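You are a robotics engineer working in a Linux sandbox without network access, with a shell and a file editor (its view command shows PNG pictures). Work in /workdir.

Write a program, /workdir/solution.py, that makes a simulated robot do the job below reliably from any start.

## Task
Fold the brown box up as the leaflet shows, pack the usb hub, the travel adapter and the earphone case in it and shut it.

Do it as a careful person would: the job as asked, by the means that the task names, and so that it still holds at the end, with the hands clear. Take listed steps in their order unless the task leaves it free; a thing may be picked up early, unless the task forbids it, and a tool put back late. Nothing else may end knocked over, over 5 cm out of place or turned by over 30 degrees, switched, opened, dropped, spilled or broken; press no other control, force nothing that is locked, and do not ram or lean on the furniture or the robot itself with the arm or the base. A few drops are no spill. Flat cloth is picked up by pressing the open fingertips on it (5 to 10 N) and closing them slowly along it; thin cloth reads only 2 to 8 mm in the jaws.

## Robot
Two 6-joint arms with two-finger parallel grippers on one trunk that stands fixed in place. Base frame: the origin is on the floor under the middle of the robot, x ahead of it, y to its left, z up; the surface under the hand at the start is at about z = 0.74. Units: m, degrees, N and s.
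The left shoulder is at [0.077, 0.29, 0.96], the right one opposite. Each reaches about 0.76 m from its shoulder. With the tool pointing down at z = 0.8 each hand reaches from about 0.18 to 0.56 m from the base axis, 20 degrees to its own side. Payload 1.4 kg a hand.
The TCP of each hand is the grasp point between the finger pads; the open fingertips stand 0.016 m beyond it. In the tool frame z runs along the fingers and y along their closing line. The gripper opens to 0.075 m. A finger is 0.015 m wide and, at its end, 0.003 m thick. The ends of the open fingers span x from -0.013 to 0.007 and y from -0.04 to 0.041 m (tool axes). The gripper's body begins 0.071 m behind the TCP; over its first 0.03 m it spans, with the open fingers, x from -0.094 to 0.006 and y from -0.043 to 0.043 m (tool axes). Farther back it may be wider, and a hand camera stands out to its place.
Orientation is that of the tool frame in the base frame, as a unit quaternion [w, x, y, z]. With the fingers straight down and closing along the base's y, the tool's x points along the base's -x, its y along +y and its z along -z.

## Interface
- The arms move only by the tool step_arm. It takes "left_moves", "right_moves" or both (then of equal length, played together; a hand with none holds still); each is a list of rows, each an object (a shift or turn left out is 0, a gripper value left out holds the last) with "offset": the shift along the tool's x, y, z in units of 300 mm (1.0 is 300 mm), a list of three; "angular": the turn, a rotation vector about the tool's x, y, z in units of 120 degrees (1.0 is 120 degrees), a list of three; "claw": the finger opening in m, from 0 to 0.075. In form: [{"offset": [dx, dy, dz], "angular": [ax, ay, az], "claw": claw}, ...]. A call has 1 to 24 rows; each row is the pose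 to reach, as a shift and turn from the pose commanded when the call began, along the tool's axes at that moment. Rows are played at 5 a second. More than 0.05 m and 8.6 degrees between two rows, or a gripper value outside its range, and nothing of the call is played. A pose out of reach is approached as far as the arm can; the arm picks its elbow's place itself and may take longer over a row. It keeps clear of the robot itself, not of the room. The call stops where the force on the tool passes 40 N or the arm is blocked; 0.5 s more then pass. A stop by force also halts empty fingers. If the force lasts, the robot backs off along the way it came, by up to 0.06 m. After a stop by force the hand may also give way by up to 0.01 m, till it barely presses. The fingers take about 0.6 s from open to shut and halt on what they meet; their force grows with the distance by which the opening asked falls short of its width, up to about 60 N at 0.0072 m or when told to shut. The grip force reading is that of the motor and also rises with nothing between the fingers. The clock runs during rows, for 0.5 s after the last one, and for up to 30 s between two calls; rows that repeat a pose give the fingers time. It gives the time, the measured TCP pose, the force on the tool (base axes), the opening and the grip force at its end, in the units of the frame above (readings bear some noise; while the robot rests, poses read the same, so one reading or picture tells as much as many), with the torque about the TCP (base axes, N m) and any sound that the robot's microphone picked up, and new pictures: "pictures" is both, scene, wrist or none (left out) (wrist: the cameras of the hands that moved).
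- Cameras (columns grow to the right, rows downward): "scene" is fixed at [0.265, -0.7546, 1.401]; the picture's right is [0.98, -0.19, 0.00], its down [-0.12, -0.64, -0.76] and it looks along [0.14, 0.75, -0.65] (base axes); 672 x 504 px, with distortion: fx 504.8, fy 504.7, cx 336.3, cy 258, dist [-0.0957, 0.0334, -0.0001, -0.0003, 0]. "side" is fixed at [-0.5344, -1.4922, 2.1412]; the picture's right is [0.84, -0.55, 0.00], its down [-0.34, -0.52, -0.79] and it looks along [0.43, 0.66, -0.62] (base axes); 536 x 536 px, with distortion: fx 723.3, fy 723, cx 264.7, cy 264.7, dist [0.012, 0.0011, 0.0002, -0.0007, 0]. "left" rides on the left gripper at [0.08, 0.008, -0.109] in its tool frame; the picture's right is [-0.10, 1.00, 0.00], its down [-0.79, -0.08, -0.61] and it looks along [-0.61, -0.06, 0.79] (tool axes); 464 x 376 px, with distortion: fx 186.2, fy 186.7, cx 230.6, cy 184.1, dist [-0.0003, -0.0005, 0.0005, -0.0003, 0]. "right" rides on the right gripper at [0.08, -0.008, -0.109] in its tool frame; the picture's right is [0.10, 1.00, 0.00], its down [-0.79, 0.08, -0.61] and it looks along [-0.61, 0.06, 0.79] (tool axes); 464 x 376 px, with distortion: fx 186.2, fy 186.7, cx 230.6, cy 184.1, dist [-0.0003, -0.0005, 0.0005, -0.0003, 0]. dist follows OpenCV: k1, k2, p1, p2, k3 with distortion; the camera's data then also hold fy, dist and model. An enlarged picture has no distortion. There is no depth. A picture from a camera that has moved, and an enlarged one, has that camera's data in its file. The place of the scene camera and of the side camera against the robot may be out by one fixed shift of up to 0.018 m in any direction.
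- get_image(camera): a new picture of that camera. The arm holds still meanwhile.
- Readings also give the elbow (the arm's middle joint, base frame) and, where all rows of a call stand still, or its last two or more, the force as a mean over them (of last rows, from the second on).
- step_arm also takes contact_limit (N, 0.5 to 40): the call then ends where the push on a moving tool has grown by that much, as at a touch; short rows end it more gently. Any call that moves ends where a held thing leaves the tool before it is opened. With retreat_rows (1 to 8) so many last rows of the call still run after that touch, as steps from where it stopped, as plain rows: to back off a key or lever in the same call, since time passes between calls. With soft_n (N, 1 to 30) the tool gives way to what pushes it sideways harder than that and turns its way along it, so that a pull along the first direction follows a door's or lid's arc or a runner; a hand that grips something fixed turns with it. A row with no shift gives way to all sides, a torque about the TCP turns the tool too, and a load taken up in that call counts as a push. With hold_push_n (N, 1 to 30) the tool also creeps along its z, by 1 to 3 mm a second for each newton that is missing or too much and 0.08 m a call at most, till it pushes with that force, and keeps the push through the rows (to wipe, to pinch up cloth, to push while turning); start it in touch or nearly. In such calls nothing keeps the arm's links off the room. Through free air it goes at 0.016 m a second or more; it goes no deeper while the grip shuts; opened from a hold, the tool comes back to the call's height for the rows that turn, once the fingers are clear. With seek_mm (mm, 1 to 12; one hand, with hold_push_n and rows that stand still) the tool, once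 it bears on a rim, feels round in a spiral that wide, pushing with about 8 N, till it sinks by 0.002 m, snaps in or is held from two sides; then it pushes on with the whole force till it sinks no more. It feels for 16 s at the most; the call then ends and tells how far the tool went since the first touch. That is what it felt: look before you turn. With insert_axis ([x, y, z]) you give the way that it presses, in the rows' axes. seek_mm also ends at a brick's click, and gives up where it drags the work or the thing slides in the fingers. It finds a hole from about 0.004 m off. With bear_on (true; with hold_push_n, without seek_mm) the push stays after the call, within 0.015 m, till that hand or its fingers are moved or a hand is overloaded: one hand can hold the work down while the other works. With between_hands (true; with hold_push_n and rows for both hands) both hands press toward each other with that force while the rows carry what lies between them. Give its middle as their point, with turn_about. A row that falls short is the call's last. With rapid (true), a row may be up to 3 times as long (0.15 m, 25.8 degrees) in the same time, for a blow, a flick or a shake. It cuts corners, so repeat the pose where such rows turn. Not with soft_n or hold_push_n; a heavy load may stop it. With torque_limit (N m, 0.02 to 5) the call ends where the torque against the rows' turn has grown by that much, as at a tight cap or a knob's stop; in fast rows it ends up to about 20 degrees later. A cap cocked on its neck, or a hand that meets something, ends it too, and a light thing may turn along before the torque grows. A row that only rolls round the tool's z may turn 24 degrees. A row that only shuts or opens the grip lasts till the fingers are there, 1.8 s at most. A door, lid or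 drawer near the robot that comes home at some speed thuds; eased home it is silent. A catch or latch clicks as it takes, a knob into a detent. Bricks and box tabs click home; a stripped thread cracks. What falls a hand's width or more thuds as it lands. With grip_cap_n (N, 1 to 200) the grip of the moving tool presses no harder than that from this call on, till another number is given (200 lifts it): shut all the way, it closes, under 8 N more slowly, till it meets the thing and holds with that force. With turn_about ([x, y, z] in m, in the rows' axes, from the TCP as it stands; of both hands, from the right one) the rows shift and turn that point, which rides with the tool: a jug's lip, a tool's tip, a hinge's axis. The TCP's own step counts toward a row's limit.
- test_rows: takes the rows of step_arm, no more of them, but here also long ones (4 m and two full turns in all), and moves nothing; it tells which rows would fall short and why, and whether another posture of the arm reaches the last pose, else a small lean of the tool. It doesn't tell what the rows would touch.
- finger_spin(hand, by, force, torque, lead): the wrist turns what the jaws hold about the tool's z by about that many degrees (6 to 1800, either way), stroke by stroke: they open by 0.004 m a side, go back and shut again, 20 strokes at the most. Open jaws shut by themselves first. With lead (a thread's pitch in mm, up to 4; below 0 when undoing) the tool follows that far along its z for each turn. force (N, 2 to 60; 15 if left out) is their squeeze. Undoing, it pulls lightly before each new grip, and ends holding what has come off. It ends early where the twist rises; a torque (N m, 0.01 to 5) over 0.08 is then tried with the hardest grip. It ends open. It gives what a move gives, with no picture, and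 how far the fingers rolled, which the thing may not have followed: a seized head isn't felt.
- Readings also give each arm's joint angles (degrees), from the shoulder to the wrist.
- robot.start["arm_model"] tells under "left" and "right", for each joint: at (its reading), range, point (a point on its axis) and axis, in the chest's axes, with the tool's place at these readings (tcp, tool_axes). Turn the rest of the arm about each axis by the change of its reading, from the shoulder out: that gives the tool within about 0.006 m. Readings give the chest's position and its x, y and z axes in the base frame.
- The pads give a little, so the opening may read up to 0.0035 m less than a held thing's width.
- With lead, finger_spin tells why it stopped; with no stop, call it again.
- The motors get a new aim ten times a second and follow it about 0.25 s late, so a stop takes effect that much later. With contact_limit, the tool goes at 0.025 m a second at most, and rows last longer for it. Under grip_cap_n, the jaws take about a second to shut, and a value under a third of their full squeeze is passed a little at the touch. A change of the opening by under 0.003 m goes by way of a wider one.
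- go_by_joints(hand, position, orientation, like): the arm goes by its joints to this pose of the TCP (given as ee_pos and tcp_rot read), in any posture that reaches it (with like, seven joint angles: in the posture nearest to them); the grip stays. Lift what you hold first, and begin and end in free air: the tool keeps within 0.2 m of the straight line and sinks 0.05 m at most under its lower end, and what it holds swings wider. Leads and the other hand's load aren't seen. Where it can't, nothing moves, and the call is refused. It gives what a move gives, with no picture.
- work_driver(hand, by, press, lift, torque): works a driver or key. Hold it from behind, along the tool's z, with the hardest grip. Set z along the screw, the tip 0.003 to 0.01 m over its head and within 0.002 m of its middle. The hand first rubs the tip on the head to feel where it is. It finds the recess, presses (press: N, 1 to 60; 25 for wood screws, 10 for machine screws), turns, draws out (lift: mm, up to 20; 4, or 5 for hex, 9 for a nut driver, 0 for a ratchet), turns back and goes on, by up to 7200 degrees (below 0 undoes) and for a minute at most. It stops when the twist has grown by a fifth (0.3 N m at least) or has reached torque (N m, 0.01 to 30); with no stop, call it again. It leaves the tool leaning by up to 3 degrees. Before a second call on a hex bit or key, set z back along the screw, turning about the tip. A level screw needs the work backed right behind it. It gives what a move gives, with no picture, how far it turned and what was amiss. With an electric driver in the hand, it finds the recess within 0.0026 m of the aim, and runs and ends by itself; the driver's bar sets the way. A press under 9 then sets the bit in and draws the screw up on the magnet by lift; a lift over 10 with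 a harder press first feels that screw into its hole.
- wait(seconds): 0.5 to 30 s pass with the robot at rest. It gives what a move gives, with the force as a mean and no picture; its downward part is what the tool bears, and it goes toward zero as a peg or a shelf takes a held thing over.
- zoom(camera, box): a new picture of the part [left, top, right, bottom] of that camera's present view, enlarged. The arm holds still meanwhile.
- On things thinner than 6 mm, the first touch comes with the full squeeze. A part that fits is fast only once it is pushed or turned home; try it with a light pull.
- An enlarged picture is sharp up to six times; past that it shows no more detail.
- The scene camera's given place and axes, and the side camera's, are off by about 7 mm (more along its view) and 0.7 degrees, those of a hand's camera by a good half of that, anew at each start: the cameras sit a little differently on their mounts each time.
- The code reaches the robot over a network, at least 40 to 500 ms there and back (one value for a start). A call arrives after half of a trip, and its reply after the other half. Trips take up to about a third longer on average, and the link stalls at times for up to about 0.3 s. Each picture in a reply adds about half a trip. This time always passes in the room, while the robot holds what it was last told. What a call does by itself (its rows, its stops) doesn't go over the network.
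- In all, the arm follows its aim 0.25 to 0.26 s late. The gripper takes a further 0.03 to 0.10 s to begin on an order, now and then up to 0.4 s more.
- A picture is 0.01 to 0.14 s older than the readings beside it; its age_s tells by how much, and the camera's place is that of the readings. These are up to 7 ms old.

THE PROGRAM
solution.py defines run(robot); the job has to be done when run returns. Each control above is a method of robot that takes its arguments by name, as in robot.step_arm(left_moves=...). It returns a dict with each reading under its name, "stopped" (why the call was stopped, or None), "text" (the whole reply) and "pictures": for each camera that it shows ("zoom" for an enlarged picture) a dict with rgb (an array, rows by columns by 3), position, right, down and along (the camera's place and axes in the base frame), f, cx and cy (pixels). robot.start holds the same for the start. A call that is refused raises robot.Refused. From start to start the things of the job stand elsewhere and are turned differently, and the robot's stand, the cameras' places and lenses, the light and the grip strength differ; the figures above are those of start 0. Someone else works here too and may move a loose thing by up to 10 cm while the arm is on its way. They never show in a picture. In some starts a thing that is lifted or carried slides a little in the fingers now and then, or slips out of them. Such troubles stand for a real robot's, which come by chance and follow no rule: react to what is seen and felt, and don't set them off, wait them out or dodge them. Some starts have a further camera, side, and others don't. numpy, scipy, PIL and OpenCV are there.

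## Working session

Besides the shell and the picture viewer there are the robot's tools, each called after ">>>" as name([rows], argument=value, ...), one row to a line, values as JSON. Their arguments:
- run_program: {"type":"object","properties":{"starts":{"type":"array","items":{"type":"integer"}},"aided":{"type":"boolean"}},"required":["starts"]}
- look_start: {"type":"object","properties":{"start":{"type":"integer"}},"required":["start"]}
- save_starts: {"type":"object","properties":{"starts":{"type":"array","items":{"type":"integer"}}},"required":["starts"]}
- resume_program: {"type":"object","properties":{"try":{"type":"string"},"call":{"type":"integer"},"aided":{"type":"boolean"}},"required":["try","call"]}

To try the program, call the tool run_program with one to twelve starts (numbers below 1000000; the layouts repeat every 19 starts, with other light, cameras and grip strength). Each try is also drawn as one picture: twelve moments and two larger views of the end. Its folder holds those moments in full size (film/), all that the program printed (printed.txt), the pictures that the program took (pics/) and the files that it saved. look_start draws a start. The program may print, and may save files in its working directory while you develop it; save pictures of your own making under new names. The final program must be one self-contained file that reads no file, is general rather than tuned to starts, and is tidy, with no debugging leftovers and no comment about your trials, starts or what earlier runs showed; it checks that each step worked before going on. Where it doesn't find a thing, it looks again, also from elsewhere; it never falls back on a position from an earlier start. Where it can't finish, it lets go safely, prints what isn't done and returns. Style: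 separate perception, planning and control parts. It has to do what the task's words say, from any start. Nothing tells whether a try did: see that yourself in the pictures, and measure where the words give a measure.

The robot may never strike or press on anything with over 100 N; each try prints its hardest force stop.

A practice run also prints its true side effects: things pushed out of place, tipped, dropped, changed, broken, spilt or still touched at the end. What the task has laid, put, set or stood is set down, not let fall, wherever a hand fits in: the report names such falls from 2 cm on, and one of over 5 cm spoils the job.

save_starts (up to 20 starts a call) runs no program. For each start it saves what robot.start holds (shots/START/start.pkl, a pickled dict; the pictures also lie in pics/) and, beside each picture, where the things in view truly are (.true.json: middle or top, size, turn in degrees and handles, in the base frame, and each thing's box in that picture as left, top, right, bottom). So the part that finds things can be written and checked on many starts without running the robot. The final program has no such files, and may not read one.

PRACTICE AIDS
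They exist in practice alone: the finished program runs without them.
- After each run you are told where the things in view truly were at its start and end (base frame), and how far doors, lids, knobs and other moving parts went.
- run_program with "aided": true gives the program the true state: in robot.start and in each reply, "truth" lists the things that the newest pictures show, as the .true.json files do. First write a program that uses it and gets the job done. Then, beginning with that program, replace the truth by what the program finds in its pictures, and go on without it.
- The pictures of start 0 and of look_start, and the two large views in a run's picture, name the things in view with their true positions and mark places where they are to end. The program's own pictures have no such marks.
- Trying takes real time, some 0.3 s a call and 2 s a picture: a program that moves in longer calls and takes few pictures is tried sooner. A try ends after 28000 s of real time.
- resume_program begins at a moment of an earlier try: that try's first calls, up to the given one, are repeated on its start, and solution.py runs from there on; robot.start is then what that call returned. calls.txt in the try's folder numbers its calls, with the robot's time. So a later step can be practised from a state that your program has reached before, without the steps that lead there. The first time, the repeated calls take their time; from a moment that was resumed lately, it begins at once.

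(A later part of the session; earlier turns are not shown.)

>>> run_program(starts=[0,1,2,3,4,5,6,7,8,9], aided=true)

```text
start 0: the program crashed; ended at 4 s after 4 calls; force stops 0; side effects: none; picture: runs/083_start0/film.png
truly, at the start (base frame, m): brown box middle [0.357, -0.037, 0.741], turned 174.0 degrees; usb hub middle [0.577, 0.141, 0.749], turned -31.0 degrees; brown box inside top [0.357, -0.039, 0.743], turned 174.0 degrees; travel adapter middle [0.551, -0.027, 0.754], turned 99.0 degrees; earphone case middle [0.551, -0.166, 0.752], turned 84.0 degrees; brown box right front ear middle [0.262, 0.085, 0.741], turned to -0.0 degrees (shut 90.0, open 0.0); brown box back wall middle [0.346, -0.149, 0.741], turned to -0.0 degrees (shut 90.0, open 0.0); brown box inner wall middle [0.374, 0.131, 0.741], turned to -0.0 degrees (shut 90.0, open 0.0); brown box wall top middle [0.371, 0.103, 0.741], turned to -0.0 degrees (shut 90.0, open 0.0); brown box right back ear middle [0.239, -0.138, 0.741], turned to 0.0 degrees (shut 90.0, open 0.0); brown box front wall middle [0.368, 0.074, 0.741], turned to -0.0 degrees (shut 90.0, open 0.0); brown box lid middle [0.335, -0.256, 0.741], turned to 0.0 degrees (shut 90.0, open 0.0); brown box right lid wing middle [0.238, -0.249, 0.741], turned to 0.0 degrees (shut 90.0, open 0.0); brown box right side middle [0.25, -0.027, 0.741], turned to -0.0 degrees (shut 90.0, open 0.0); brown box left back ear middle [0.452, -0.159, 0.741], turned to 0.0 degrees (shut 90.0, open 0.0); brown box left lid wing middle [0.431, -0.269, 0.741], turned to 0.0 degrees (shut 90.0, open 0.0)
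truly, at the end (base frame, m): brown box middle [0.357, -0.037, 0.741], turned 174.0 degrees; usb hub middle [0.577, 0.141, 0.749], turned -31.0 degrees; brown box inside top [0.357, -0.039, 0.743], turned 174.0 degrees; travel adapter middle [0.551, -0.027, 0.754], turned 99.0 degrees; earphone case middle [0.551, -0.166, 0.752], turned 84.0 degrees; brown box back wall middle [0.346, -0.149, 0.741], turned to -0.0 degrees (shut 90.0, open 0.0); brown box right back ear middle [0.239, -0.138, 0.741], turned to 0.0 degrees (shut 90.0, open 0.0); brown box lid middle [0.335, -0.256, 0.741], turned to 0.0 degrees (shut 90.0, open 0.0); brown box inner wall middle [0.374, 0.131, 0.741], turned to -0.0 degrees (shut 90.0, open 0.0); brown box right lid wing middle [0.238, -0.249, 0.741], turned to 0.0 degrees (shut 90.0, open 0.0); brown box right front ear middle [0.262, 0.085, 0.741], turned to -0.0 degrees (shut 90.0, open 0.0); brown box wall top middle [0.371, 0.103, 0.741], turned to -0.0 degrees (shut 90.0, open 0.0); brown box front wall middle [0.368, 0.074, 0.741], turned to -0.0 degrees (shut 90.0, open 0.0); brown box left back ear middle [0.452, -0.159, 0.741], turned to 0.0 degrees (shut 90.0, open 0.0); brown box right side middle [0.25, -0.027, 0.741], turned to -0.0 degrees (shut 90.0, open 0.0); brown box left lid wing middle [0.431, -0.269, 0.741], turned to 0.0 degrees (shut 90.0, open 0.0)
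truly, parts that move: brown box right front ear turns from 90 (shut) to 0 (open) degrees: -0 at the start, -0 to -0 on the way, -0 at the end; brown box back wall turns from 90 (shut) to 0 (open) degrees: -0 at the start, -0 to -0 on the way, -0 at the end; brown box inner wall turns from 90 (shut) to 0 (open) degrees: -0 at the start, -0 to -0 on the way, -0 at the end; brown box wall top turns from 90 (shut) to 0 (open) degrees: -0 at the start, -0 to -0 on the way, -0 at the end; brown box right back ear turns from 90 (shut) to 0 (open) degrees: 0 at the start, 0 to 0 on the way, 0 at the end; brown box front wall turns from 90 (shut) to 0 (open) degrees: -0 at the start, -0 to -0 on the way, -0 at the end; brown box lid turns from 90 (shut) to 0 (open) degrees: 0 at the start, 0 to 0 on the way, 0 at the end; brown box right lid wing turns from 90 (shut) to 0 (open) degrees: 0 at the start, 0 to 0 on the way, 0 at the end
Traceback (most recent call last):
  File "/workdir/dev/exp.py", line 19, in run
    looks.append(dict(hand=h,q=a.links(h),motors=a.motors(h),pic=r['pictures'][h],read=Pose(r[h+'_ee_pos'],from_quat(r[h+'_tcp_rot'])),width=a.width(h),truth={t['name']:t for t in r['truth']}))
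                               ~~~~~~~^^^
  File "/workdir/dev/core.py", line 218, in links
    q = self.motors(hand)
  File "/workdir/dev/core.py", line 213, in motors
    read = Pose(r[hand + "_ee_pos"], from_quat(r[hand + "_tcp_rot"]))
                ~^^^^^^^^^^^^^^^^^^
KeyError: 'left_ee_pos'

start 1: the program crashed; ended at 6 s after 4 calls; force stops 0; side effects: none; picture: runs/083_start1/film.png
truly, at the start (base frame, m): brown box middle [0.357, -0.096, 0.741], turned -175.0 degrees; usb hub middle [0.551, 0.055, 0.749], turned 100.0 degrees; brown box inside top [0.357, -0.098, 0.743], turned -175.0 degrees; travel adapter middle [0.583, 0.181, 0.754], turned -69.0 degrees; earphone case middle [0.557, -0.272, 0.752], turned 179.0 degrees; brown box back wall middle [0.366, -0.208, 0.741], turned to -0.0 degrees (shut 90.0, open 0.0); brown box left back ear middle [0.473, -0.199, 0.741], turned to 0.0 degrees (shut 90.0, open 0.0); brown box right back ear middle [0.259, -0.216, 0.741], turned to 0.0 degrees (shut 90.0, open 0.0); brown box lid middle [0.375, -0.314, 0.741], turned to 0.0 degrees (shut 90.0, open 0.0); brown box left side middle [0.464, -0.087, 0.741], turned to -0.0 degrees (shut 90.0, open 0.0); brown box right side middle [0.25, -0.105, 0.741], turned to -0.0 degrees (shut 90.0, open 0.0); brown box left lid wing middle [0.471, -0.31, 0.741], turned to 0.0 degrees (shut 90.0, open 0.0); brown box right lid wing middle [0.278, -0.326, 0.741], turned to 0.0 degrees (shut 90.0, open 0.0); door lever middle [0.089, 0.514, 1.021], turned to -0.0 degrees (shut 0.0, open 40.0); brown box front wall middle [0.348, 0.016, 0.741], turned to -0.0 degrees (shut 90.0, open 0.0); brown box lid flap middle [0.383, -0.417, 0.741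], turned to 0.0 degrees (shut 90.0, open 0.0)
truly, at the end (base frame, m): brown box middle [0.357, -0.096, 0.741], turned -175.0 degrees; usb hub middle [0.551, 0.055, 0.749], turned 100.0 degrees; brown box inside top [0.357, -0.098, 0.743], turned -175.0 degrees; travel adapter middle [0.583, 0.181, 0.754], turned -69.0 degrees; earphone case middle [0.557, -0.272, 0.752], turned 179.0 degrees; brown box right back ear middle [0.259, -0.216, 0.741], turned to 0.0 degrees (shut 90.0, open 0.0); brown box back wall middle [0.366, -0.208, 0.741], turned to -0.0 degrees (shut 90.0, open 0.0); brown box right side middle [0.25, -0.105, 0.741], turned to -0.0 degrees (shut 90.0, open 0.0); brown box inner wall middle [0.343, 0.073, 0.741], turned to 0.0 degrees (shut 90.0, open 0.0); brown box wall top middle [0.345, 0.045, 0.741], turned to -0.0 degrees (shut 90.0, open 0.0); brown box right lid wing middle [0.278, -0.326, 0.741], turned to 0.0 degrees (shut 90.0, open 0.0); brown box front wall middle [0.348, 0.016, 0.741], turned to -0.0 degrees (shut 90.0, open 0.0); brown box lid middle [0.375, -0.314, 0.741], turned to 0.0 degrees (shut 90.0, open 0.0); brown box right front ear middle [0.241, 0.008, 0.741], turned to -0.0 degrees (shut 90.0, open 0.0); brown box left back ear middle [0.473, -0.199, 0.741], turned to 0.0 degrees (shut 90.0, open 0.0); brown box left side middle [0.464, -0.087, 0.741], turned to -0.0 degrees (shut 90.0, open 0.0)
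truly, parts that move: brown box back wall turns from 90 (shut) to 0 (open) degrees: -0 at the start, -0 to -0 on the way, -0 at the end; brown box left back ear turns from 90 (shut) to 0 (open) degrees: 0 at the start, 0 to 0 on the way, 0 at the end; brown box right back ear turns from 90 (shut) to 0 (open) degrees: 0 at the start, 0 to 0 on the way, 0 at the end; brown box lid turns from 90 (shut) to 0 (open) degrees: 0 at the start, 0 to 0 on the way, 0 at the end; brown box left side turns from 90 (shut) to 0 (open) degrees: -0 at the start, -0 to -0 on the way, -0 at the end; brown box right side turns from 90 (shut) to 0 (open) degrees: -0 at the start, -0 to -0 on the way, -0 at the end; brown box left lid wing turns from 90 (shut) to 0 (open) degrees: 0 at the start, 0 to 0 on the way, 0 at the end; brown box right lid wing turns from 90 (shut) to 0 (open) degrees: 0 at the start, 0 to 0 on the way, 0 at the end
Traceback (most recent call last):
  File "/workdir/dev/exp.py", line 19, in run
    looks.append(dict(hand=h,q=a.links(h),motors=a.motors(h),pic=r['pictures'][h],read=Pose(r[h+'_ee_pos'],from_quat(r[h+'_tcp_rot'])),width=a.width(h),truth={t['name']:t for t in r['truth']}))
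                               ~~~~~~~^^^
  File "/workdir/dev/core.py", line 218, in links
    q = self.motors(hand)
  File "/workdir/dev/core.py", line 213, in motors
    read = Pose(r[hand + "_ee_pos"], from_quat(r[hand + "_tcp_rot"]))
                ~^^^^^^^^^^^^^^^^^^
KeyError: 'left_ee_pos'

start 2: the program crashed; ended at 4 s after 4 calls; force stops 0; side effects: none; picture: runs/083_start2/film.png
truly, at the start (base frame, m): brown box middle [0.395, -0.042, 0.741], turned -153.0 degrees; usb hub middle [0.587, 0.229, 0.749], turned 70.0 degrees; brown box inside top [0.396, -0.044, 0.743], turned -153.0 degrees; travel adapter middle [0.602, 0.04, 0.754], turned -133.0 degrees; earphone case middle [0.603, -0.16, 0.754], turned 119.0 degrees; brown box right side middle [0.299, -0.09, 0.741], turned to 0.0 degrees (shut 90.0, open 0.0); brown box right back ear middle [0.349, -0.19, 0.741], turned to 0.0 degrees (shut 90.0, open 0.0); brown box back wall middle [0.445, -0.143, 0.741], turned to -0.0 degrees (shut 90.0, open 0.0); brown box right front ear middle [0.249, 0.01, 0.741], turned to 0.0 degrees (shut 90.0, open 0.0); brown box inner wall middle [0.319, 0.109, 0.741], turned to 0.0 degrees (shut 90.0, open 0.0); brown box wall top middle [0.332, 0.084, 0.741], turned to 0.0 degrees (shut 90.0, open 0.0); brown box front wall middle [0.345, 0.058, 0.741], turned to 0.0 degrees (shut 90.0, open 0.0); brown box right lid wing middle [0.408, -0.285, 0.742], turned to -0.0 degrees (shut 90.0, open 0.0); brown box lid middle [0.493, -0.239, 0.742], turned to 0.0 degrees (shut 90.0, open 0.0); brown box left side middle [0.491, 0.005, 0.742], turned to -0.0 degrees (shut 90.0, open 0.0); brown box left back ear middle [0.541, -0.095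, 0.742], turned to 0.0 degrees (shut 90.0, open 0.0)
truly, at the end (base frame, m): brown box middle [0.395, -0.042, 0.741], turned -153.0 degrees; usb hub middle [0.587, 0.229, 0.749], turned 70.0 degrees; brown box inside top [0.396, -0.044, 0.743], turned -153.0 degrees; travel adapter middle [0.602, 0.04, 0.754], turned -133.0 degrees; earphone case middle [0.603, -0.16, 0.754], turned 119.0 degrees; brown box right back ear middle [0.349, -0.19, 0.741], turned to 0.0 degrees (shut 90.0, open 0.0); brown box inner wall middle [0.319, 0.109, 0.741], turned to 0.0 degrees (shut 90.0, open 0.0); brown box right side middle [0.299, -0.09, 0.741], turned to 0.0 degrees (shut 90.0, open 0.0); brown box wall top middle [0.332, 0.084, 0.741], turned to 0.0 degrees (shut 90.0, open 0.0); brown box front wall middle [0.345, 0.058, 0.741], turned to 0.0 degrees (shut 90.0, open 0.0); brown box back wall middle [0.445, -0.143, 0.741], turned to -0.0 degrees (shut 90.0, open 0.0); brown box left front ear middle [0.441, 0.106, 0.742], turned to -0.0 degrees (shut 90.0, open 0.0); brown box right lid wing middle [0.408, -0.285, 0.742], turned to -0.0 degrees (shut 90.0, open 0.0); brown box right front ear middle [0.249, 0.01, 0.741], turned to 0.0 degrees (shut 90.0, open 0.0); brown box lid middle [0.493, -0.239, 0.742], turned to 0.0 degrees (shut 90.0, open 0.0); brown box left back ear middle [0.541, -0.095, 0.742], turned to 0.0 degrees (shut 90.0, open 0.0)
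truly, parts that move: brown box right side turns from 90 (shut) to 0 (open) degrees: 0 at the start, 0 to 0 on the way, 0 at the end; brown box right back ear turns from 90 (shut) to 0 (open) degrees: 0 at the start, 0 to 0 on the way, 0 at the end; brown box back wall turns from 90 (shut) to 0 (open) degrees: -0 at the start, -0 to -0 on the way, -0 at the end; brown box right front ear turns from 90 (shut) to 0 (open) degrees: 0 at the start, 0 to 0 on the way, 0 at the end; brown box inner wall turns from 90 (shut) to 0 (open) degrees: 0 at the start, 0 to 0 on the way, 0 at the end; brown box wall top turns from 90 (shut) to 0 (open) degrees: 0 at the start, 0 to 0 on the way, 0 at the end; brown box front wall turns from 90 (shut) to 0 (open) degrees: 0 at the start, 0 to 0 on the way, 0 at the end; brown box right lid wing turns from 90 (shut) to 0 (open) degrees: -0 at the start, -0 to -0 on the way, -0 at the end
Traceback (most recent call last):
  File "/workdir/dev/exp.py", line 19, in run
    looks.append(dict(hand=h,q=a.links(h),motors=a.motors(h),pic=r['pictures'][h],read=Pose(r[h+'_ee_pos'],from_quat(r[h+'_tcp_rot'])),width=a.width(h),truth={t['name']:t for t in r['truth']}))
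                               ~~~~~~~^^^
  File "/workdir/dev/core.py", line 218, in links
    q = self.motors(hand)
  File "/workdir/dev/core.py", line 213, in motors
    read = Pose(r[hand + "_ee_pos"], from_quat(r[hand + "_tcp_rot"]))
                ~^^^^^^^^^^^^^^^^^^
KeyError: 'left_ee_pos'

start 3: the program crashed; ended at 4 s after 4 calls; force stops 0; side effects: none; picture: runs/083_start3/film.png
truly, at the start (base frame, m): brown box middle [0.379, 0.28, 0.742], turned -178.0 degrees; usb hub middle [0.511, 0.24, 0.752], turned -107.0 degrees; brown box inside top [0.379, 0.279, 0.743], turned -178.0 degrees; travel adapter middle [0.526, 0.134, 0.756], turned -147.0 degrees; earphone case middle [0.533, 0.007, 0.752], turned -94.0 degrees; brown box right lid wing middle [0.292, 0.054, 0.741], turned to 0.0 degrees (shut 90.0, open 0.0); brown box lid flap middle [0.392, -0.041, 0.742], turned to -0.0 degrees (shut 90.0, open 0.0); brown box lid middle [0.388, 0.061, 0.742], turned to -0.0 degrees (shut 90.0, open 0.0); brown box right back ear middle [0.277, 0.164, 0.741], turned to 0.0 degrees (shut 90.0, open 0.0); brown box right side middle [0.272, 0.276, 0.742], turned to 0.0 degrees (shut 90.0, open 0.0); brown box right front ear middle [0.268, 0.388, 0.742], turned to -0.0 degrees (shut 90.0, open 0.0); brown box back wall middle [0.384, 0.168, 0.742], turned to 0.0 degrees (shut 90.0, open 0.0); brown box front wall middle [0.375, 0.392, 0.742], turned to -0.0 degrees (shut 90.0, open 0.0); brown box left lid wing middle [0.485, 0.062, 0.742], turned to 0.0 degrees (shut 90.0, open 0.0); brown box wall top middle [0.374, 0.421, 0.742], turned to -0.0 degrees (shut 90.0, open 0.0); brown box inner wall middle [0.373, 0.45, 0.742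], turned to -0.0 degrees (shut 90.0, open 0.0)
truly, at the end (base frame, m): brown box middle [0.379, 0.28, 0.742], turned -178.0 degrees; usb hub middle [0.511, 0.24, 0.752], turned -107.0 degrees; brown box inside top [0.379, 0.279, 0.743], turned -178.0 degrees; travel adapter middle [0.526, 0.134, 0.756], turned -147.0 degrees; earphone case middle [0.533, 0.007, 0.752], turned -94.0 degrees; brown box right back ear middle [0.277, 0.164, 0.741], turned to 0.0 degrees (shut 90.0, open 0.0); brown box back wall middle [0.384, 0.168, 0.742], turned to 0.0 degrees (shut 90.0, open 0.0); brown box right side middle [0.272, 0.276, 0.742], turned to 0.0 degrees (shut 90.0, open 0.0); brown box right lid wing middle [0.292, 0.054, 0.741], turned to 0.0 degrees (shut 90.0, open 0.0); brown box lid middle [0.388, 0.061, 0.742], turned to -0.0 degrees (shut 90.0, open 0.0); brown box lid flap middle [0.392, -0.041, 0.742], turned to -0.0 degrees (shut 90.0, open 0.0); brown box left back ear middle [0.491, 0.173, 0.741], turned to -0.0 degrees (shut 90.0, open 0.0); brown box left lid wing middle [0.485, 0.062, 0.742], turned to 0.0 degrees (shut 90.0, open 0.0); brown box left side middle [0.487, 0.285, 0.741], turned to -0.0 degrees (shut 90.0, open 0.0); brown box right front ear middle [0.268, 0.388, 0.742], turned to -0.0 degrees (shut 90.0, open 0.0); brown box front wall middle [0.375, 0.392, 0.742], turned to -0.0 degrees (shut 90.0, open 0.0)
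truly, parts that move: brown box right lid wing turns from 90 (shut) to 0 (open) degrees: 0 at the start, 0 to 0 on the way, 0 at the end; brown box lid flap turns from 90 (shut) to 0 (open) degrees: -0 at the start, -0 to -0 on the way, -0 at the end; brown box lid turns from 90 (shut) to 0 (open) degrees: -0 at the start, -0 to -0 on the way, -0 at the end; brown box right back ear turns from 90 (shut) to 0 (open) degrees: 0 at the start, 0 to 0 on the way, 0 at the end; brown box right side turns from 90 (shut) to 0 (open) degrees: 0 at the start, 0 to 0 on the way, 0 at the end; brown box right front ear turns from 90 (shut) to 0 (open) degrees: -0 at the start, -0 to -0 on the way, -0 at the end; brown box back wall turns from 90 (shut) to 0 (open) degrees: 0 at the start, 0 to 0 on the way, 0 at the end; brown box front wall turns from 90 (shut) to 0 (open) degrees: -0 at the start, -0 to -0 on the way, -0 at the end
Traceback (most recent call last):
  File "/workdir/dev/exp.py", line 19, in run
    looks.append(dict(hand=h,q=a.links(h),motors=a.motors(h),pic=r['pictures'][h],read=Pose(r[h+'_ee_pos'],from_quat(r[h+'_tcp_rot'])),width=a.width(h),truth={t['name']:t for t in r['truth']}))
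                               ~~~~~~~^^^
  File "/workdir/dev/core.py", line 218, in links
    q = self.motors(hand)
  File "/workdir/dev/core.py", line 213, in motors
    read = Pose(r[hand + "_ee_pos"], from_quat(r[hand + "_tcp_rot"]))
                ~^^^^^^^^^^^^^^^^^^
KeyError: 'left_ee_pos'

start 4: the program crashed; ended at 5 s after 4 calls; force stops 0; side effects: none; picture: runs/083_start4/film.png
truly, at the start (base frame, m): brown box middle [0.392, 0.022, 0.741], turned -174.0 degrees; usb hub middle [0.598, 0.122, 0.749], turned 83.0 degrees; brown box inside top [0.392, 0.02, 0.743], turned -174.0 degrees; travel adapter middle [0.613, -0.211, 0.754], turned 64.0 degrees; earphone case middle [0.594, -0.066, 0.752], turned -91.0 degrees; brown box right back ear middle [0.298, -0.101, 0.741], turned to 0.0 degrees (shut 90.0, open 0.0); brown box right lid wing middle [0.32, -0.21, 0.741], turned to 0.0 degrees (shut 90.0, open 0.0); brown box right front ear middle [0.273, 0.122, 0.741], turned to -0.0 degrees (shut 90.0, open 0.0); brown box back wall middle [0.405, -0.09, 0.741], turned to -0.0 degrees (shut 90.0, open 0.0); brown box lid middle [0.416, -0.196, 0.741], turned to 0.0 degrees (shut 90.0, open 0.0); brown box right side middle [0.286, 0.01, 0.741], turned to -0.0 degrees (shut 90.0, open 0.0); brown box front wall middle [0.38, 0.133, 0.741], turned to -0.0 degrees (shut 90.0, open 0.0); brown box wall top middle [0.377, 0.162, 0.741], turned to -0.0 degrees (shut 90.0, open 0.0); brown box inner wall middle [0.373, 0.19, 0.741], turned to -0.0 degrees (shut 90.0, open 0.0); brown box lid flap middle [0.428, -0.298, 0.741], turned to 0.0 degrees (shut 90.0, open 0.0); brown box left lid wing middle [0.513, -0.189, 0.741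], turned to 0.0 degrees (shut 90.0, open 0.0)
truly, at the end (base frame, m): brown box middle [0.392, 0.022, 0.741], turned -174.0 degrees; usb hub middle [0.598, 0.122, 0.749], turned 83.0 degrees; brown box inside top [0.392, 0.02, 0.743], turned -174.0 degrees; travel adapter middle [0.613, -0.211, 0.754], turned 64.0 degrees; earphone case middle [0.594, -0.066, 0.752], turned -91.0 degrees; brown box right lid wing middle [0.32, -0.21, 0.741], turned to 0.0 degrees (shut 90.0, open 0.0); brown box right back ear middle [0.298, -0.101, 0.741], turned to 0.0 degrees (shut 90.0, open 0.0); brown box right front ear middle [0.273, 0.122, 0.741], turned to -0.0 degrees (shut 90.0, open 0.0); brown box inner wall middle [0.373, 0.19, 0.741], turned to -0.0 degrees (shut 90.0, open 0.0); brown box wall top middle [0.377, 0.162, 0.741], turned to -0.0 degrees (shut 90.0, open 0.0); brown box front wall middle [0.38, 0.133, 0.741], turned to -0.0 degrees (shut 90.0, open 0.0); brown box lid middle [0.416, -0.196, 0.741], turned to 0.0 degrees (shut 90.0, open 0.0); brown box back wall middle [0.405, -0.09, 0.741], turned to -0.0 degrees (shut 90.0, open 0.0); brown box right side middle [0.286, 0.01, 0.741], turned to -0.0 degrees (shut 90.0, open 0.0); brown box lid flap middle [0.428, -0.298, 0.741], turned to 0.0 degrees (shut 90.0, open 0.0); brown box left front ear middle [0.486, 0.145, 0.741], turned to -0.0 degrees (shut 90.0, open 0.0)
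truly, parts that move: brown box right back ear turns from 90 (shut) to 0 (open) degrees: 0 at the start, 0 to 0 on the way, 0 at the end; brown box right lid wing turns from 90 (shut) to 0 (open) degrees: 0 at the start, 0 to 0 on the way, 0 at the end; brown box right front ear turns from 90 (shut) to 0 (open) degrees: -0 at the start, -0 to -0 on the way, -0 at the end; brown box back wall turns from 90 (shut) to 0 (open) degrees: -0 at the start, -0 to -0 on the way, -0 at the end; brown box lid turns from 90 (shut) to 0 (open) degrees: 0 at the start, 0 to 0 on the way, 0 at the end; brown box right side turns from 90 (shut) to 0 (open) degrees: -0 at the start, -0 to -0 on the way, -0 at the end; brown box front wall turns from 90 (shut) to 0 (open) degrees: -0 at the start, -0 to -0 on the way, -0 at the end; brown box wall top turns from 90 (shut) to 0 (open) degrees: -0 at the start, -0 to -0 on the way, -0 at the end
Traceback (most recent call last):
  File "/workdir/dev/exp.py", line 19, in run
    looks.append(dict(hand=h,q=a.links(h),motors=a.motors(h),pic=r['pictures'][h],read=Pose(r[h+'_ee_pos'],from_quat(r[h+'_tcp_rot'])),width=a.width(h),truth={t['name']:t for t in r['truth']}))
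                               ~~~~~~~^^^
  File "/workdir/dev/core.py", line 218, in links
    q = self.motors(hand)
  File "/workdir/dev/core.py", line 213, in motors
    read = Pose(r[hand + "_ee_pos"], from_quat(r[hand + "_tcp_rot"]))
                ~^^^^^^^^^^^^^^^^^^
KeyError: 'left_ee_pos'

start 5: the program crashed; ended at 4 s after 4 calls; force stops 0; side effects: none; picture: runs/083_start5/film.png
truly, at the start (base frame, m): brown box middle [0.342, -0.063, 0.741], turned -152.0 degrees; usb hub middle [0.523, 0.181, 0.749], turned -92.0 degrees; brown box inside top [0.342, -0.064, 0.743], turned -152.0 degrees; travel adapter middle [0.542, 0.03, 0.754], turned -122.0 degrees; earphone case middle [0.532, -0.227, 0.755], turned -67.0 degrees; brown box back wall middle [0.394, -0.162, 0.741], turned to -0.0 degrees (shut 90.0, open 0.0); brown box inner wall middle [0.262, 0.087, 0.741], turned to 0.0 degrees (shut 90.0, open 0.0); brown box wall top middle [0.275, 0.062, 0.741], turned to -0.0 degrees (shut 90.0, open 0.0); brown box front wall middle [0.289, 0.037, 0.741], turned to -0.0 degrees (shut 90.0, open 0.0); brown box left front ear middle [0.383, 0.087, 0.741], turned to 0.0 degrees (shut 90.0, open 0.0); brown box right back ear middle [0.299, -0.211, 0.742], turned to 0.0 degrees (shut 90.0, open 0.0); brown box right side middle [0.247, -0.113, 0.742], turned to -0.0 degrees (shut 90.0, open 0.0); brown box lid middle [0.444, -0.256, 0.741], turned to 0.0 degrees (shut 90.0, open 0.0); brown box left back ear middle [0.488, -0.111, 0.741], turned to 0.0 degrees (shut 90.0, open 0.0); brown box right lid wing middle [0.361, -0.304, 0.741], turned to 0.0 degrees (shut 90.0, open 0.0); brown box right front ear middle [0.194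, -0.013, 0.742], turned to -0.0 degrees (shut 90.0, open 0.0)
truly, at the end (base frame, m): brown box middle [0.342, -0.063, 0.741], turned -152.0 degrees; usb hub middle [0.523, 0.181, 0.749], turned -92.0 degrees; brown box inside top [0.342, -0.064, 0.743], turned -152.0 degrees; travel adapter middle [0.542, 0.03, 0.754], turned -122.0 degrees; earphone case middle [0.532, -0.227, 0.755], turned -67.0 degrees; brown box right back ear middle [0.299, -0.211, 0.742], turned to 0.0 degrees (shut 90.0, open 0.0); brown box right side middle [0.247, -0.113, 0.742], turned to -0.0 degrees (shut 90.0, open 0.0); brown box inner wall middle [0.262, 0.087, 0.741], turned to 0.0 degrees (shut 90.0, open 0.0); brown box back wall middle [0.394, -0.162, 0.741], turned to -0.0 degrees (shut 90.0, open 0.0); brown box wall top middle [0.275, 0.062, 0.741], turned to -0.0 degrees (shut 90.0, open 0.0); brown box left front ear middle [0.383, 0.087, 0.741], turned to 0.0 degrees (shut 90.0, open 0.0); brown box front wall middle [0.289, 0.037, 0.741], turned to -0.0 degrees (shut 90.0, open 0.0); brown box right lid wing middle [0.361, -0.304, 0.741], turned to 0.0 degrees (shut 90.0, open 0.0); brown box lid middle [0.444, -0.256, 0.741], turned to 0.0 degrees (shut 90.0, open 0.0); brown box right front ear middle [0.194, -0.013, 0.742], turned to -0.0 degrees (shut 90.0, open 0.0); brown box left back ear middle [0.488, -0.111, 0.741], turned to 0.0 degrees (shut 90.0, open 0.0)
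truly, parts that move: brown box back wall turns from 90 (shut) to 0 (open) degrees: -0 at the start, -0 to -0 on the way, -0 at the end; brown box inner wall turns from 90 (shut) to 0 (open) degrees: 0 at the start, 0 to 0 on the way, 0 at the end; brown box wall top turns from 90 (shut) to 0 (open) degrees: -0 at the start, -0 to -0 on the way, -0 at the end; brown box front wall turns from 90 (shut) to 0 (open) degrees: -0 at the start, -0 to -0 on the way, -0 at the end; brown box left front ear turns from 90 (shut) to 0 (open) degrees: 0 at the start, 0 to 0 on the way, 0 at the end; brown box right back ear turns from 90 (shut) to 0 (open) degrees: 0 at the start, 0 to 0 on the way, 0 at the end; brown box right side turns from 90 (shut) to 0 (open) degrees: -0 at the start, -0 to -0 on the way, -0 at the end; brown box lid turns from 90 (shut) to 0 (open) degrees: 0 at the start, 0 to 0 on the way, 0 at the end
Traceback (most recent call last):
  File "/workdir/dev/exp.py", line 19, in run
    looks.append(dict(hand=h,q=a.links(h),motors=a.motors(h),pic=r['pictures'][h],read=Pose(r[h+'_ee_pos'],from_quat(r[h+'_tcp_rot'])),width=a.width(h),truth={t['name']:t for t in r['truth']}))
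                               ~~~~~~~^^^
  File "/workdir/dev/core.py", line 218, in links
    q = self.motors(hand)
  File "/workdir/dev/core.py", line 213, in motors
    read = Pose(r[hand + "_ee_pos"], from_quat(r[hand + "_tcp_rot"]))
                ~^^^^^^^^^^^^^^^^^^
KeyError: 'left_ee_pos'

start 6: the program crashed; ended at 5 s after 4 calls; force stops 0; side effects: none; picture: runs/083_start6/film.png
truly, at the start (base frame, m): brown box middle [0.304, 0.0, 0.741], turned -157.0 degrees; usb hub middle [0.51, 0.148, 0.749], turned 61.0 degrees; brown box inside top [0.304, -0.001, 0.743], turned -157.0 degrees; travel adapter middle [0.516, 0.047, 0.754], turned 24.0 degrees; earphone case middle [0.594, -0.173, 0.752], turned 66.0 degrees; brown box left front ear middle [0.359, 0.145, 0.741], turned to -0.0 degrees (shut 90.0, open 0.0); brown box back wall middle [0.347, -0.103, 0.741], turned to -0.0 degrees (shut 90.0, open 0.0); brown box right back ear middle [0.248, -0.144, 0.741], turned to 0.0 degrees (shut 90.0, open 0.0); brown box lid middle [0.388, -0.202, 0.741], turned to 0.0 degrees (shut 90.0, open 0.0); brown box wall top middle [0.249, 0.13, 0.741], turned to -0.0 degrees (shut 90.0, open 0.0); brown box front wall middle [0.26, 0.104, 0.741], turned to -0.0 degrees (shut 90.0, open 0.0); brown box right lid wing middle [0.3, -0.242, 0.741], turned to 0.0 degrees (shut 90.0, open 0.0); brown box inner wall middle [0.238, 0.157, 0.741], turned to 0.0 degrees (shut 90.0, open 0.0); brown box right side middle [0.205, -0.041, 0.741], turned to -0.0 degrees (shut 90.0, open 0.0); brown box left side middle [0.402, 0.042, 0.741], turned to -0.0 degrees (shut 90.0, open 0.0); brown box left back ear middle [0.445, -0.061, 0.741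], turned to 0.0 degrees (shut 90.0, open 0.0)
truly, at the end (base frame, m): brown box middle [0.304, 0.0, 0.741], turned -157.0 degrees; usb hub middle [0.51, 0.148, 0.749], turned 61.0 degrees; brown box inside top [0.304, -0.001, 0.743], turned -157.0 degrees; travel adapter middle [0.516, 0.047, 0.754], turned 24.0 degrees; earphone case middle [0.594, -0.173, 0.752], turned 66.0 degrees; brown box right back ear middle [0.248, -0.144, 0.741], turned to 0.0 degrees (shut 90.0, open 0.0); brown box inner wall middle [0.238, 0.157, 0.741], turned to 0.0 degrees (shut 90.0, open 0.0); brown box wall top middle [0.249, 0.13, 0.741], turned to -0.0 degrees (shut 90.0, open 0.0); brown box left front ear middle [0.359, 0.145, 0.741], turned to -0.0 degrees (shut 90.0, open 0.0); brown box right lid wing middle [0.3, -0.242, 0.741], turned to 0.0 degrees (shut 90.0, open 0.0); brown box front wall middle [0.26, 0.104, 0.741], turned to -0.0 degrees (shut 90.0, open 0.0); brown box back wall middle [0.347, -0.103, 0.741], turned to -0.0 degrees (shut 90.0, open 0.0); brown box lid middle [0.388, -0.202, 0.741], turned to 0.0 degrees (shut 90.0, open 0.0); brown box right side middle [0.205, -0.041, 0.741], turned to -0.0 degrees (shut 90.0, open 0.0); brown box left side middle [0.402, 0.042, 0.741], turned to -0.0 degrees (shut 90.0, open 0.0); brown box right front ear middle [0.161, 0.063, 0.741], turned to -0.0 degrees (shut 90.0, open 0.0)
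truly, parts that move: brown box left front ear turns from 90 (shut) to 0 (open) degrees: -0 at the start, -0 to -0 on the way, -0 at the end; brown box back wall turns from 90 (shut) to 0 (open) degrees: -0 at the start, -0 to -0 on the way, -0 at the end; brown box right back ear turns from 90 (shut) to 0 (open) degrees: 0 at the start, 0 to 0 on the way, 0 at the end; brown box lid turns from 90 (shut) to 0 (open) degrees: 0 at the start, 0 to 0 on the way, 0 at the end; brown box wall top turns from 90 (shut) to 0 (open) degrees: -0 at the start, -0 to -0 on the way, -0 at the end; brown box front wall turns from 90 (shut) to 0 (open) degrees: -0 at the start, -0 to -0 on the way, -0 at the end; brown box right lid wing turns from 90 (shut) to 0 (open) degrees: 0 at the start, 0 to 0 on the way, 0 at the end; brown box inner wall turns from 90 (shut) to 0 (open) degrees: 0 at the start, 0 to 0 on the way, 0 at the end
Traceback (most recent call last):
  File "/workdir/dev/exp.py", line 19, in run
    looks.append(dict(hand=h,q=a.links(h),motors=a.motors(h),pic=r['pictures'][h],read=Pose(r[h+'_ee_pos'],from_quat(r[h+'_tcp_rot'])),width=a.width(h),truth={t['name']:t for t in r['truth']}))
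                               ~~~~~~~^^^
  File "/workdir/dev/core.py", line 218, in links
    q = self.motors(hand)
  File "/workdir/dev/core.py", line 213, in motors
    read = Pose(r[hand + "_ee_pos"], from_quat(r[hand + "_tcp_rot"]))
                ~^^^^^^^^^^^^^^^^^^
KeyError: 'left_ee_pos'

start 7: the program crashed; ended at 4 s after 4 calls; force stops 0; side effects: none; picture: runs/083_start7/film.png
truly, at the start (base frame, m): brown box middle [0.366, 0.018, 0.741], turned 166.0 degrees; usb hub middle [0.527, 0.242, 0.749], turned 126.0 degrees; brown box inside top [0.365, 0.016, 0.743], turned 166.0 degrees; travel adapter middle [0.53, -0.091, 0.754], turned -51.0 degrees; earphone case middle [0.533, -0.241, 0.752], turned -70.0 degrees; brown box back wall middle [0.338, -0.091, 0.741], turned to -0.0 degrees (shut 90.0, open 0.0); brown box lid middle [0.311, -0.195, 0.741], turned to 0.0 degrees (shut 90.0, open 0.0); brown box right back ear middle [0.235, -0.064, 0.741], turned to 0.0 degrees (shut 90.0, open 0.0); brown box right lid wing middle [0.217, -0.174, 0.741], turned to 0.0 degrees (shut 90.0, open 0.0); brown box right front ear middle [0.29, 0.153, 0.741], turned to -0.0 degrees (shut 90.0, open 0.0); brown box left back ear middle [0.442, -0.117, 0.741], turned to 0.0 degrees (shut 90.0, open 0.0); brown box left lid wing middle [0.404, -0.222, 0.741], turned to 0.0 degrees (shut 90.0, open 0.0); brown box front wall middle [0.394, 0.127, 0.741], turned to -0.0 degrees (shut 90.0, open 0.0); brown box wall top middle [0.401, 0.155, 0.741], turned to -0.0 degrees (shut 90.0, open 0.0); brown box right side middle [0.262, 0.044, 0.741], turned to -0.0 degrees (shut 90.0, open 0.0); brown box inner wall middle [0.408,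 0.182, 0.741], turned to -0.0 degrees (shut 90.0, open 0.0)
truly, at the end (base frame, m): brown box middle [0.366, 0.018, 0.741], turned 166.0 degrees; usb hub middle [0.527, 0.242, 0.749], turned 126.0 degrees; brown box inside top [0.365, 0.016, 0.743], turned 166.0 degrees; travel adapter middle [0.53, -0.091, 0.754], turned -51.0 degrees; earphone case middle [0.533, -0.241, 0.752], turned -70.0 degrees; brown box lid middle [0.311, -0.195, 0.741], turned to 0.0 degrees (shut 90.0, open 0.0); brown box right front ear middle [0.29, 0.153, 0.741], turned to -0.0 degrees (shut 90.0, open 0.0); brown box right lid wing middle [0.217, -0.174, 0.741], turned to 0.0 degrees (shut 90.0, open 0.0); brown box back wall middle [0.338, -0.091, 0.741], turned to -0.0 degrees (shut 90.0, open 0.0); brown box wall top middle [0.401, 0.155, 0.741], turned to -0.0 degrees (shut 90.0, open 0.0); brown box front wall middle [0.394, 0.127, 0.741], turned to -0.0 degrees (shut 90.0, open 0.0); brown box inner wall middle [0.408, 0.182, 0.741], turned to -0.0 degrees (shut 90.0, open 0.0); brown box left lid wing middle [0.404, -0.222, 0.741], turned to 0.0 degrees (shut 90.0, open 0.0); brown box lid flap middle [0.286, -0.294, 0.741], turned to 0.0 degrees (shut 90.0, open 0.0); brown box right back ear middle [0.235, -0.064, 0.741], turned to 0.0 degrees (shut 90.0, open 0.0); brown box right side middle [0.262, 0.044, 0.741], turned to -0.0 degrees (shut 90.0, open 0.0)
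truly, parts that move: brown box back wall turns from 90 (shut) to 0 (open) degrees: -0 at the start, -0 to -0 on the way, -0 at the end; brown box lid turns from 90 (shut) to 0 (open) degrees: 0 at the start, 0 to 0 on the way, 0 at the end; brown box right back ear turns from 90 (shut) to 0 (open) degrees: 0 at the start, 0 to 0 on the way, 0 at the end; brown box right lid wing turns from 90 (shut) to 0 (open) degrees: 0 at the start, 0 to 0 on the way, 0 at the end; brown box right front ear turns from 90 (shut) to 0 (open) degrees: -0 at the start, -0 to -0 on the way, -0 at the end; brown box left back ear turns from 90 (shut) to 0 (open) degrees: 0 at the start, 0 to 0 on the way, 0 at the end; brown box left lid wing turns from 90 (shut) to 0 (open) degrees: 0 at the start, 0 to 0 on the way, 0 at the end; brown box front wall turns from 90 (shut) to 0 (open) degrees: -0 at the start, -0 to -0 on the way, -0 at the end
Traceback (most recent call last):
  File "/workdir/dev/exp.py", line 19, in run
    looks.append(dict(hand=h,q=a.links(h),motors=a.motors(h),pic=r['pictures'][h],read=Pose(r[h+'_ee_pos'],from_quat(r[h+'_tcp_rot'])),width=a.width(h),truth={t['name']:t for t in r['truth']}))
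                               ~~~~~~~^^^
  File "/workdir/dev/core.py", line 218, in links
    q = self.motors(hand)
  File "/workdir/dev/core.py", line 213, in motors
    read = Pose(r[hand + "_ee_pos"], from_quat(r[hand + "_tcp_rot"]))
                ~^^^^^^^^^^^^^^^^^^
KeyError: 'left_ee_pos'

start 8: the program crashed; ended at 4 s after 4 calls; force stops 0; side effects: none; picture: runs/083_start8/film.png
truly, at the start (base frame, m): brown box middle [0.315, 0.004, 0.741], turned -169.0 degrees; usb hub middle [0.467, 0.342, 0.749], turned 60.0 degrees; brown box inside top [0.315, 0.002, 0.743], turned -169.0 degrees; travel adapter middle [0.531, 0.153, 0.754], turned -97.0 degrees; earphone case middle [0.534, -0.095, 0.752], turned 6.0 degrees; brown box inner wall middle [0.283, 0.171, 0.741], turned to 0.0 degrees (shut 90.0, open 0.0); brown box wall top middle [0.288, 0.143, 0.741], turned to -0.0 degrees (shut 90.0, open 0.0); brown box right side middle [0.209, -0.016, 0.741], turned to -0.0 degrees (shut 90.0, open 0.0); brown box front wall middle [0.294, 0.114, 0.741], turned to -0.0 degrees (shut 90.0, open 0.0); brown box right back ear middle [0.23, -0.126, 0.741], turned to 0.0 degrees (shut 90.0, open 0.0); brown box back wall middle [0.335, -0.106, 0.741], turned to -0.0 degrees (shut 90.0, open 0.0); brown box left front ear middle [0.399, 0.134, 0.741], turned to -0.0 degrees (shut 90.0, open 0.0); brown box right front ear middle [0.188, 0.095, 0.741], turned to -0.0 degrees (shut 90.0, open 0.0); brown box left side middle [0.42, 0.024, 0.741], turned to -0.0 degrees (shut 90.0, open 0.0); brown box left back ear middle [0.44, -0.086, 0.741], turned to 0.0 degrees (shut 90.0, open 0.0); brown box right lid wing middle [0.261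, -0.233, 0.741], turned to 0.0 degrees (shut 90.0, open 0.0)
truly, at the end (base frame, m): brown box middle [0.315, 0.004, 0.741], turned -169.0 degrees; usb hub middle [0.467, 0.342, 0.749], turned 60.0 degrees; brown box inside top [0.315, 0.002, 0.743], turned -169.0 degrees; travel adapter middle [0.531, 0.153, 0.754], turned -97.0 degrees; earphone case middle [0.534, -0.095, 0.752], turned 6.0 degrees; brown box inner wall middle [0.283, 0.171, 0.741], turned to 0.0 degrees (shut 90.0, open 0.0); brown box wall top middle [0.288, 0.143, 0.741], turned to -0.0 degrees (shut 90.0, open 0.0); brown box front wall middle [0.294, 0.114, 0.741], turned to -0.0 degrees (shut 90.0, open 0.0); brown box back wall middle [0.335, -0.106, 0.741], turned to -0.0 degrees (shut 90.0, open 0.0); brown box lid middle [0.355, -0.211, 0.741], turned to 0.0 degrees (shut 90.0, open 0.0); brown box right lid wing middle [0.261, -0.233, 0.741], turned to 0.0 degrees (shut 90.0, open 0.0); brown box right back ear middle [0.23, -0.126, 0.741], turned to 0.0 degrees (shut 90.0, open 0.0); brown box left front ear middle [0.399, 0.134, 0.741], turned to -0.0 degrees (shut 90.0, open 0.0); brown box right front ear middle [0.188, 0.095, 0.741], turned to -0.0 degrees (shut 90.0, open 0.0); brown box left lid wing middle [0.451, -0.197, 0.741], turned to 0.0 degrees (shut 90.0, open 0.0); brown box left back ear middle [0.44, -0.086, 0.741], turned to 0.0 degrees (shut 90.0, open 0.0)
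truly, parts that move: brown box inner wall turns from 90 (shut) to 0 (open) degrees: 0 at the start, 0 to 0 on the way, 0 at the end; brown box wall top turns from 90 (shut) to 0 (open) degrees: -0 at the start, -0 to -0 on the way, -0 at the end; brown box right side turns from 90 (shut) to 0 (open) degrees: -0 at the start, -0 to -0 on the way, -0 at the end; brown box front wall turns from 90 (shut) to 0 (open) degrees: -0 at the start, -0 to -0 on the way, -0 at the end; brown box right back ear turns from 90 (shut) to 0 (open) degrees: 0 at the start, 0 to 0 on the way, 0 at the end; brown box back wall turns from 90 (shut) to 0 (open) degrees: -0 at the start, -0 to -0 on the way, -0 at the end; brown box left front ear turns from 90 (shut) to 0 (open) degrees: -0 at the start, -0 to -0 on the way, -0 at the end; brown box right front ear turns from 90 (shut) to 0 (open) degrees: -0 at the start, -0 to -0 on the way, -0 at the end
Traceback (most recent call last):
  File "/workdir/dev/exp.py", line 19, in run
    looks.append(dict(hand=h,q=a.links(h),motors=a.motors(h),pic=r['pictures'][h],read=Pose(r[h+'_ee_pos'],from_quat(r[h+'_tcp_rot'])),width=a.width(h),truth={t['name']:t for t in r['truth']}))
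                               ~~~~~~~^^^
  File "/workdir/dev/core.py", line 218, in links
    q = self.motors(hand)
  File "/workdir/dev/core.py", line 213, in motors
    read = Pose(r[hand + "_ee_pos"], from_quat(r[hand + "_tcp_rot"]))
                ~^^^^^^^^^^^^^^^^^^
KeyError: 'left_ee_pos'

start 9: the program crashed; ended at 3 s after 4 calls; force stops 0; side effects: none; picture: runs/083_start9/film.png
truly, at the start (base frame, m): brown box middle [0.309, 0.004, 0.741], turned 147.0 degrees; usb hub middle [0.525, 0.104, 0.749], turned -177.0 degrees; brown box inside top [0.308, 0.003, 0.743], turned 147.0 degrees; travel adapter middle [0.509, -0.044, 0.754], turned 167.0 degrees; earphone case middle [0.454, -0.265, 0.752], turned 38.0 degrees; brown box left back ear middle [0.337, -0.148, 0.741], turned to 0.0 degrees (shut 90.0, open 0.0); brown box right front ear middle [0.281, 0.157, 0.741], turned to -0.0 degrees (shut 90.0, open 0.0); brown box front wall middle [0.371, 0.098, 0.741], turned to -0.0 degrees (shut 90.0, open 0.0); brown box wall top middle [0.387, 0.122, 0.741], turned to -0.0 degrees (shut 90.0, open 0.0); brown box inner wall middle [0.402, 0.146, 0.741], turned to -0.0 degrees (shut 90.0, open 0.0); brown box right side middle [0.22, 0.063, 0.741], turned to -0.0 degrees (shut 90.0, open 0.0); brown box left side middle [0.399, -0.055, 0.741], turned to -0.0 degrees (shut 90.0, open 0.0); brown box left lid wing middle [0.268, -0.235, 0.741], turned to 0.0 degrees (shut 90.0, open 0.0); brown box back wall middle [0.248, -0.09, 0.741], turned to -0.0 degrees (shut 90.0, open 0.0); brown box lid middle [0.189, -0.179, 0.741], turned to -0.0 degrees (shut 90.0, open 0.0); brown box left front ear middle [0.46, 0.039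, 0.741], turned to -0.0 degrees (shut 90.0, open 0.0)
truly, at the end (base frame, m): brown box middle [0.309, 0.004, 0.741], turned 147.0 degrees; usb hub middle [0.525, 0.104, 0.749], turned -177.0 degrees; brown box inside top [0.308, 0.003, 0.743], turned 147.0 degrees; travel adapter middle [0.509, -0.044, 0.754], turned 167.0 degrees; earphone case middle [0.454, -0.265, 0.752], turned 38.0 degrees; brown box right front ear middle [0.281, 0.157, 0.741], turned to -0.0 degrees (shut 90.0, open 0.0); brown box left back ear middle [0.337, -0.148, 0.741], turned to 0.0 degrees (shut 90.0, open 0.0); brown box left lid wing middle [0.268, -0.235, 0.741], turned to 0.0 degrees (shut 90.0, open 0.0); brown box back wall middle [0.248, -0.09, 0.741], turned to -0.0 degrees (shut 90.0, open 0.0); brown box wall top middle [0.387, 0.122, 0.741], turned to -0.0 degrees (shut 90.0, open 0.0); brown box front wall middle [0.371, 0.098, 0.741], turned to -0.0 degrees (shut 90.0, open 0.0); brown box lid middle [0.189, -0.179, 0.741], turned to -0.0 degrees (shut 90.0, open 0.0); brown box inner wall middle [0.402, 0.146, 0.741], turned to -0.0 degrees (shut 90.0, open 0.0); brown box right side middle [0.22, 0.063, 0.741], turned to -0.0 degrees (shut 90.0, open 0.0); brown box left side middle [0.399, -0.055, 0.741], turned to -0.0 degrees (shut 90.0, open 0.0); brown box lid flap middle [0.133, -0.265, 0.741], turned to 0.0 degrees (shut 90.0, open 0.0)
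truly, parts that move: brown box left back ear turns from 90 (shut) to 0 (open) degrees: 0 at the start, 0 to 0 on the way, 0 at the end; brown box right front ear turns from 90 (shut) to 0 (open) degrees: -0 at the start, -0 to -0 on the way, -0 at the end; brown box front wall turns from 90 (shut) to 0 (open) degrees: -0 at the start, -0 to -0 on the way, -0 at the end; brown box wall top turns from 90 (shut) to 0 (open) degrees: -0 at the start, -0 to -0 on the way, -0 at the end; brown box inner wall turns from 90 (shut) to 0 (open) degrees: -0 at the start, -0 to -0 on the way, -0 at the end; brown box right side turns from 90 (shut) to 0 (open) degrees: -0 at the start, -0 to -0 on the way, -0 at the end; brown box left side turns from 90 (shut) to 0 (open) degrees: -0 at the start, -0 to -0 on the way, -0 at the end; brown box left lid wing turns from 90 (shut) to 0 (open) degrees: 0 at the start, 0 to 0 on the way, 0 at the end
Traceback (most recent call last):
  File "/workdir/dev/exp.py", line 19, in run
    looks.append(dict(hand=h,q=a.links(h),motors=a.motors(h),pic=r['pictures'][h],read=Pose(r[h+'_ee_pos'],from_quat(r[h+'_tcp_rot'])),width=a.width(h),truth={t['name']:t for t in r['truth']}))
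                               ~~~~~~~^^^
  File "/workdir/dev/core.py", line 218, in links
    q = self.motors(hand)
  File "/workdir/dev/core.py", line 213, in motors
    read = Pose(r[hand + "_ee_pos"], from_quat(r[hand + "_tcp_rot"]))
                ~^^^^^^^^^^^^^^^^^^
KeyError: 'left_ee_pos'
```

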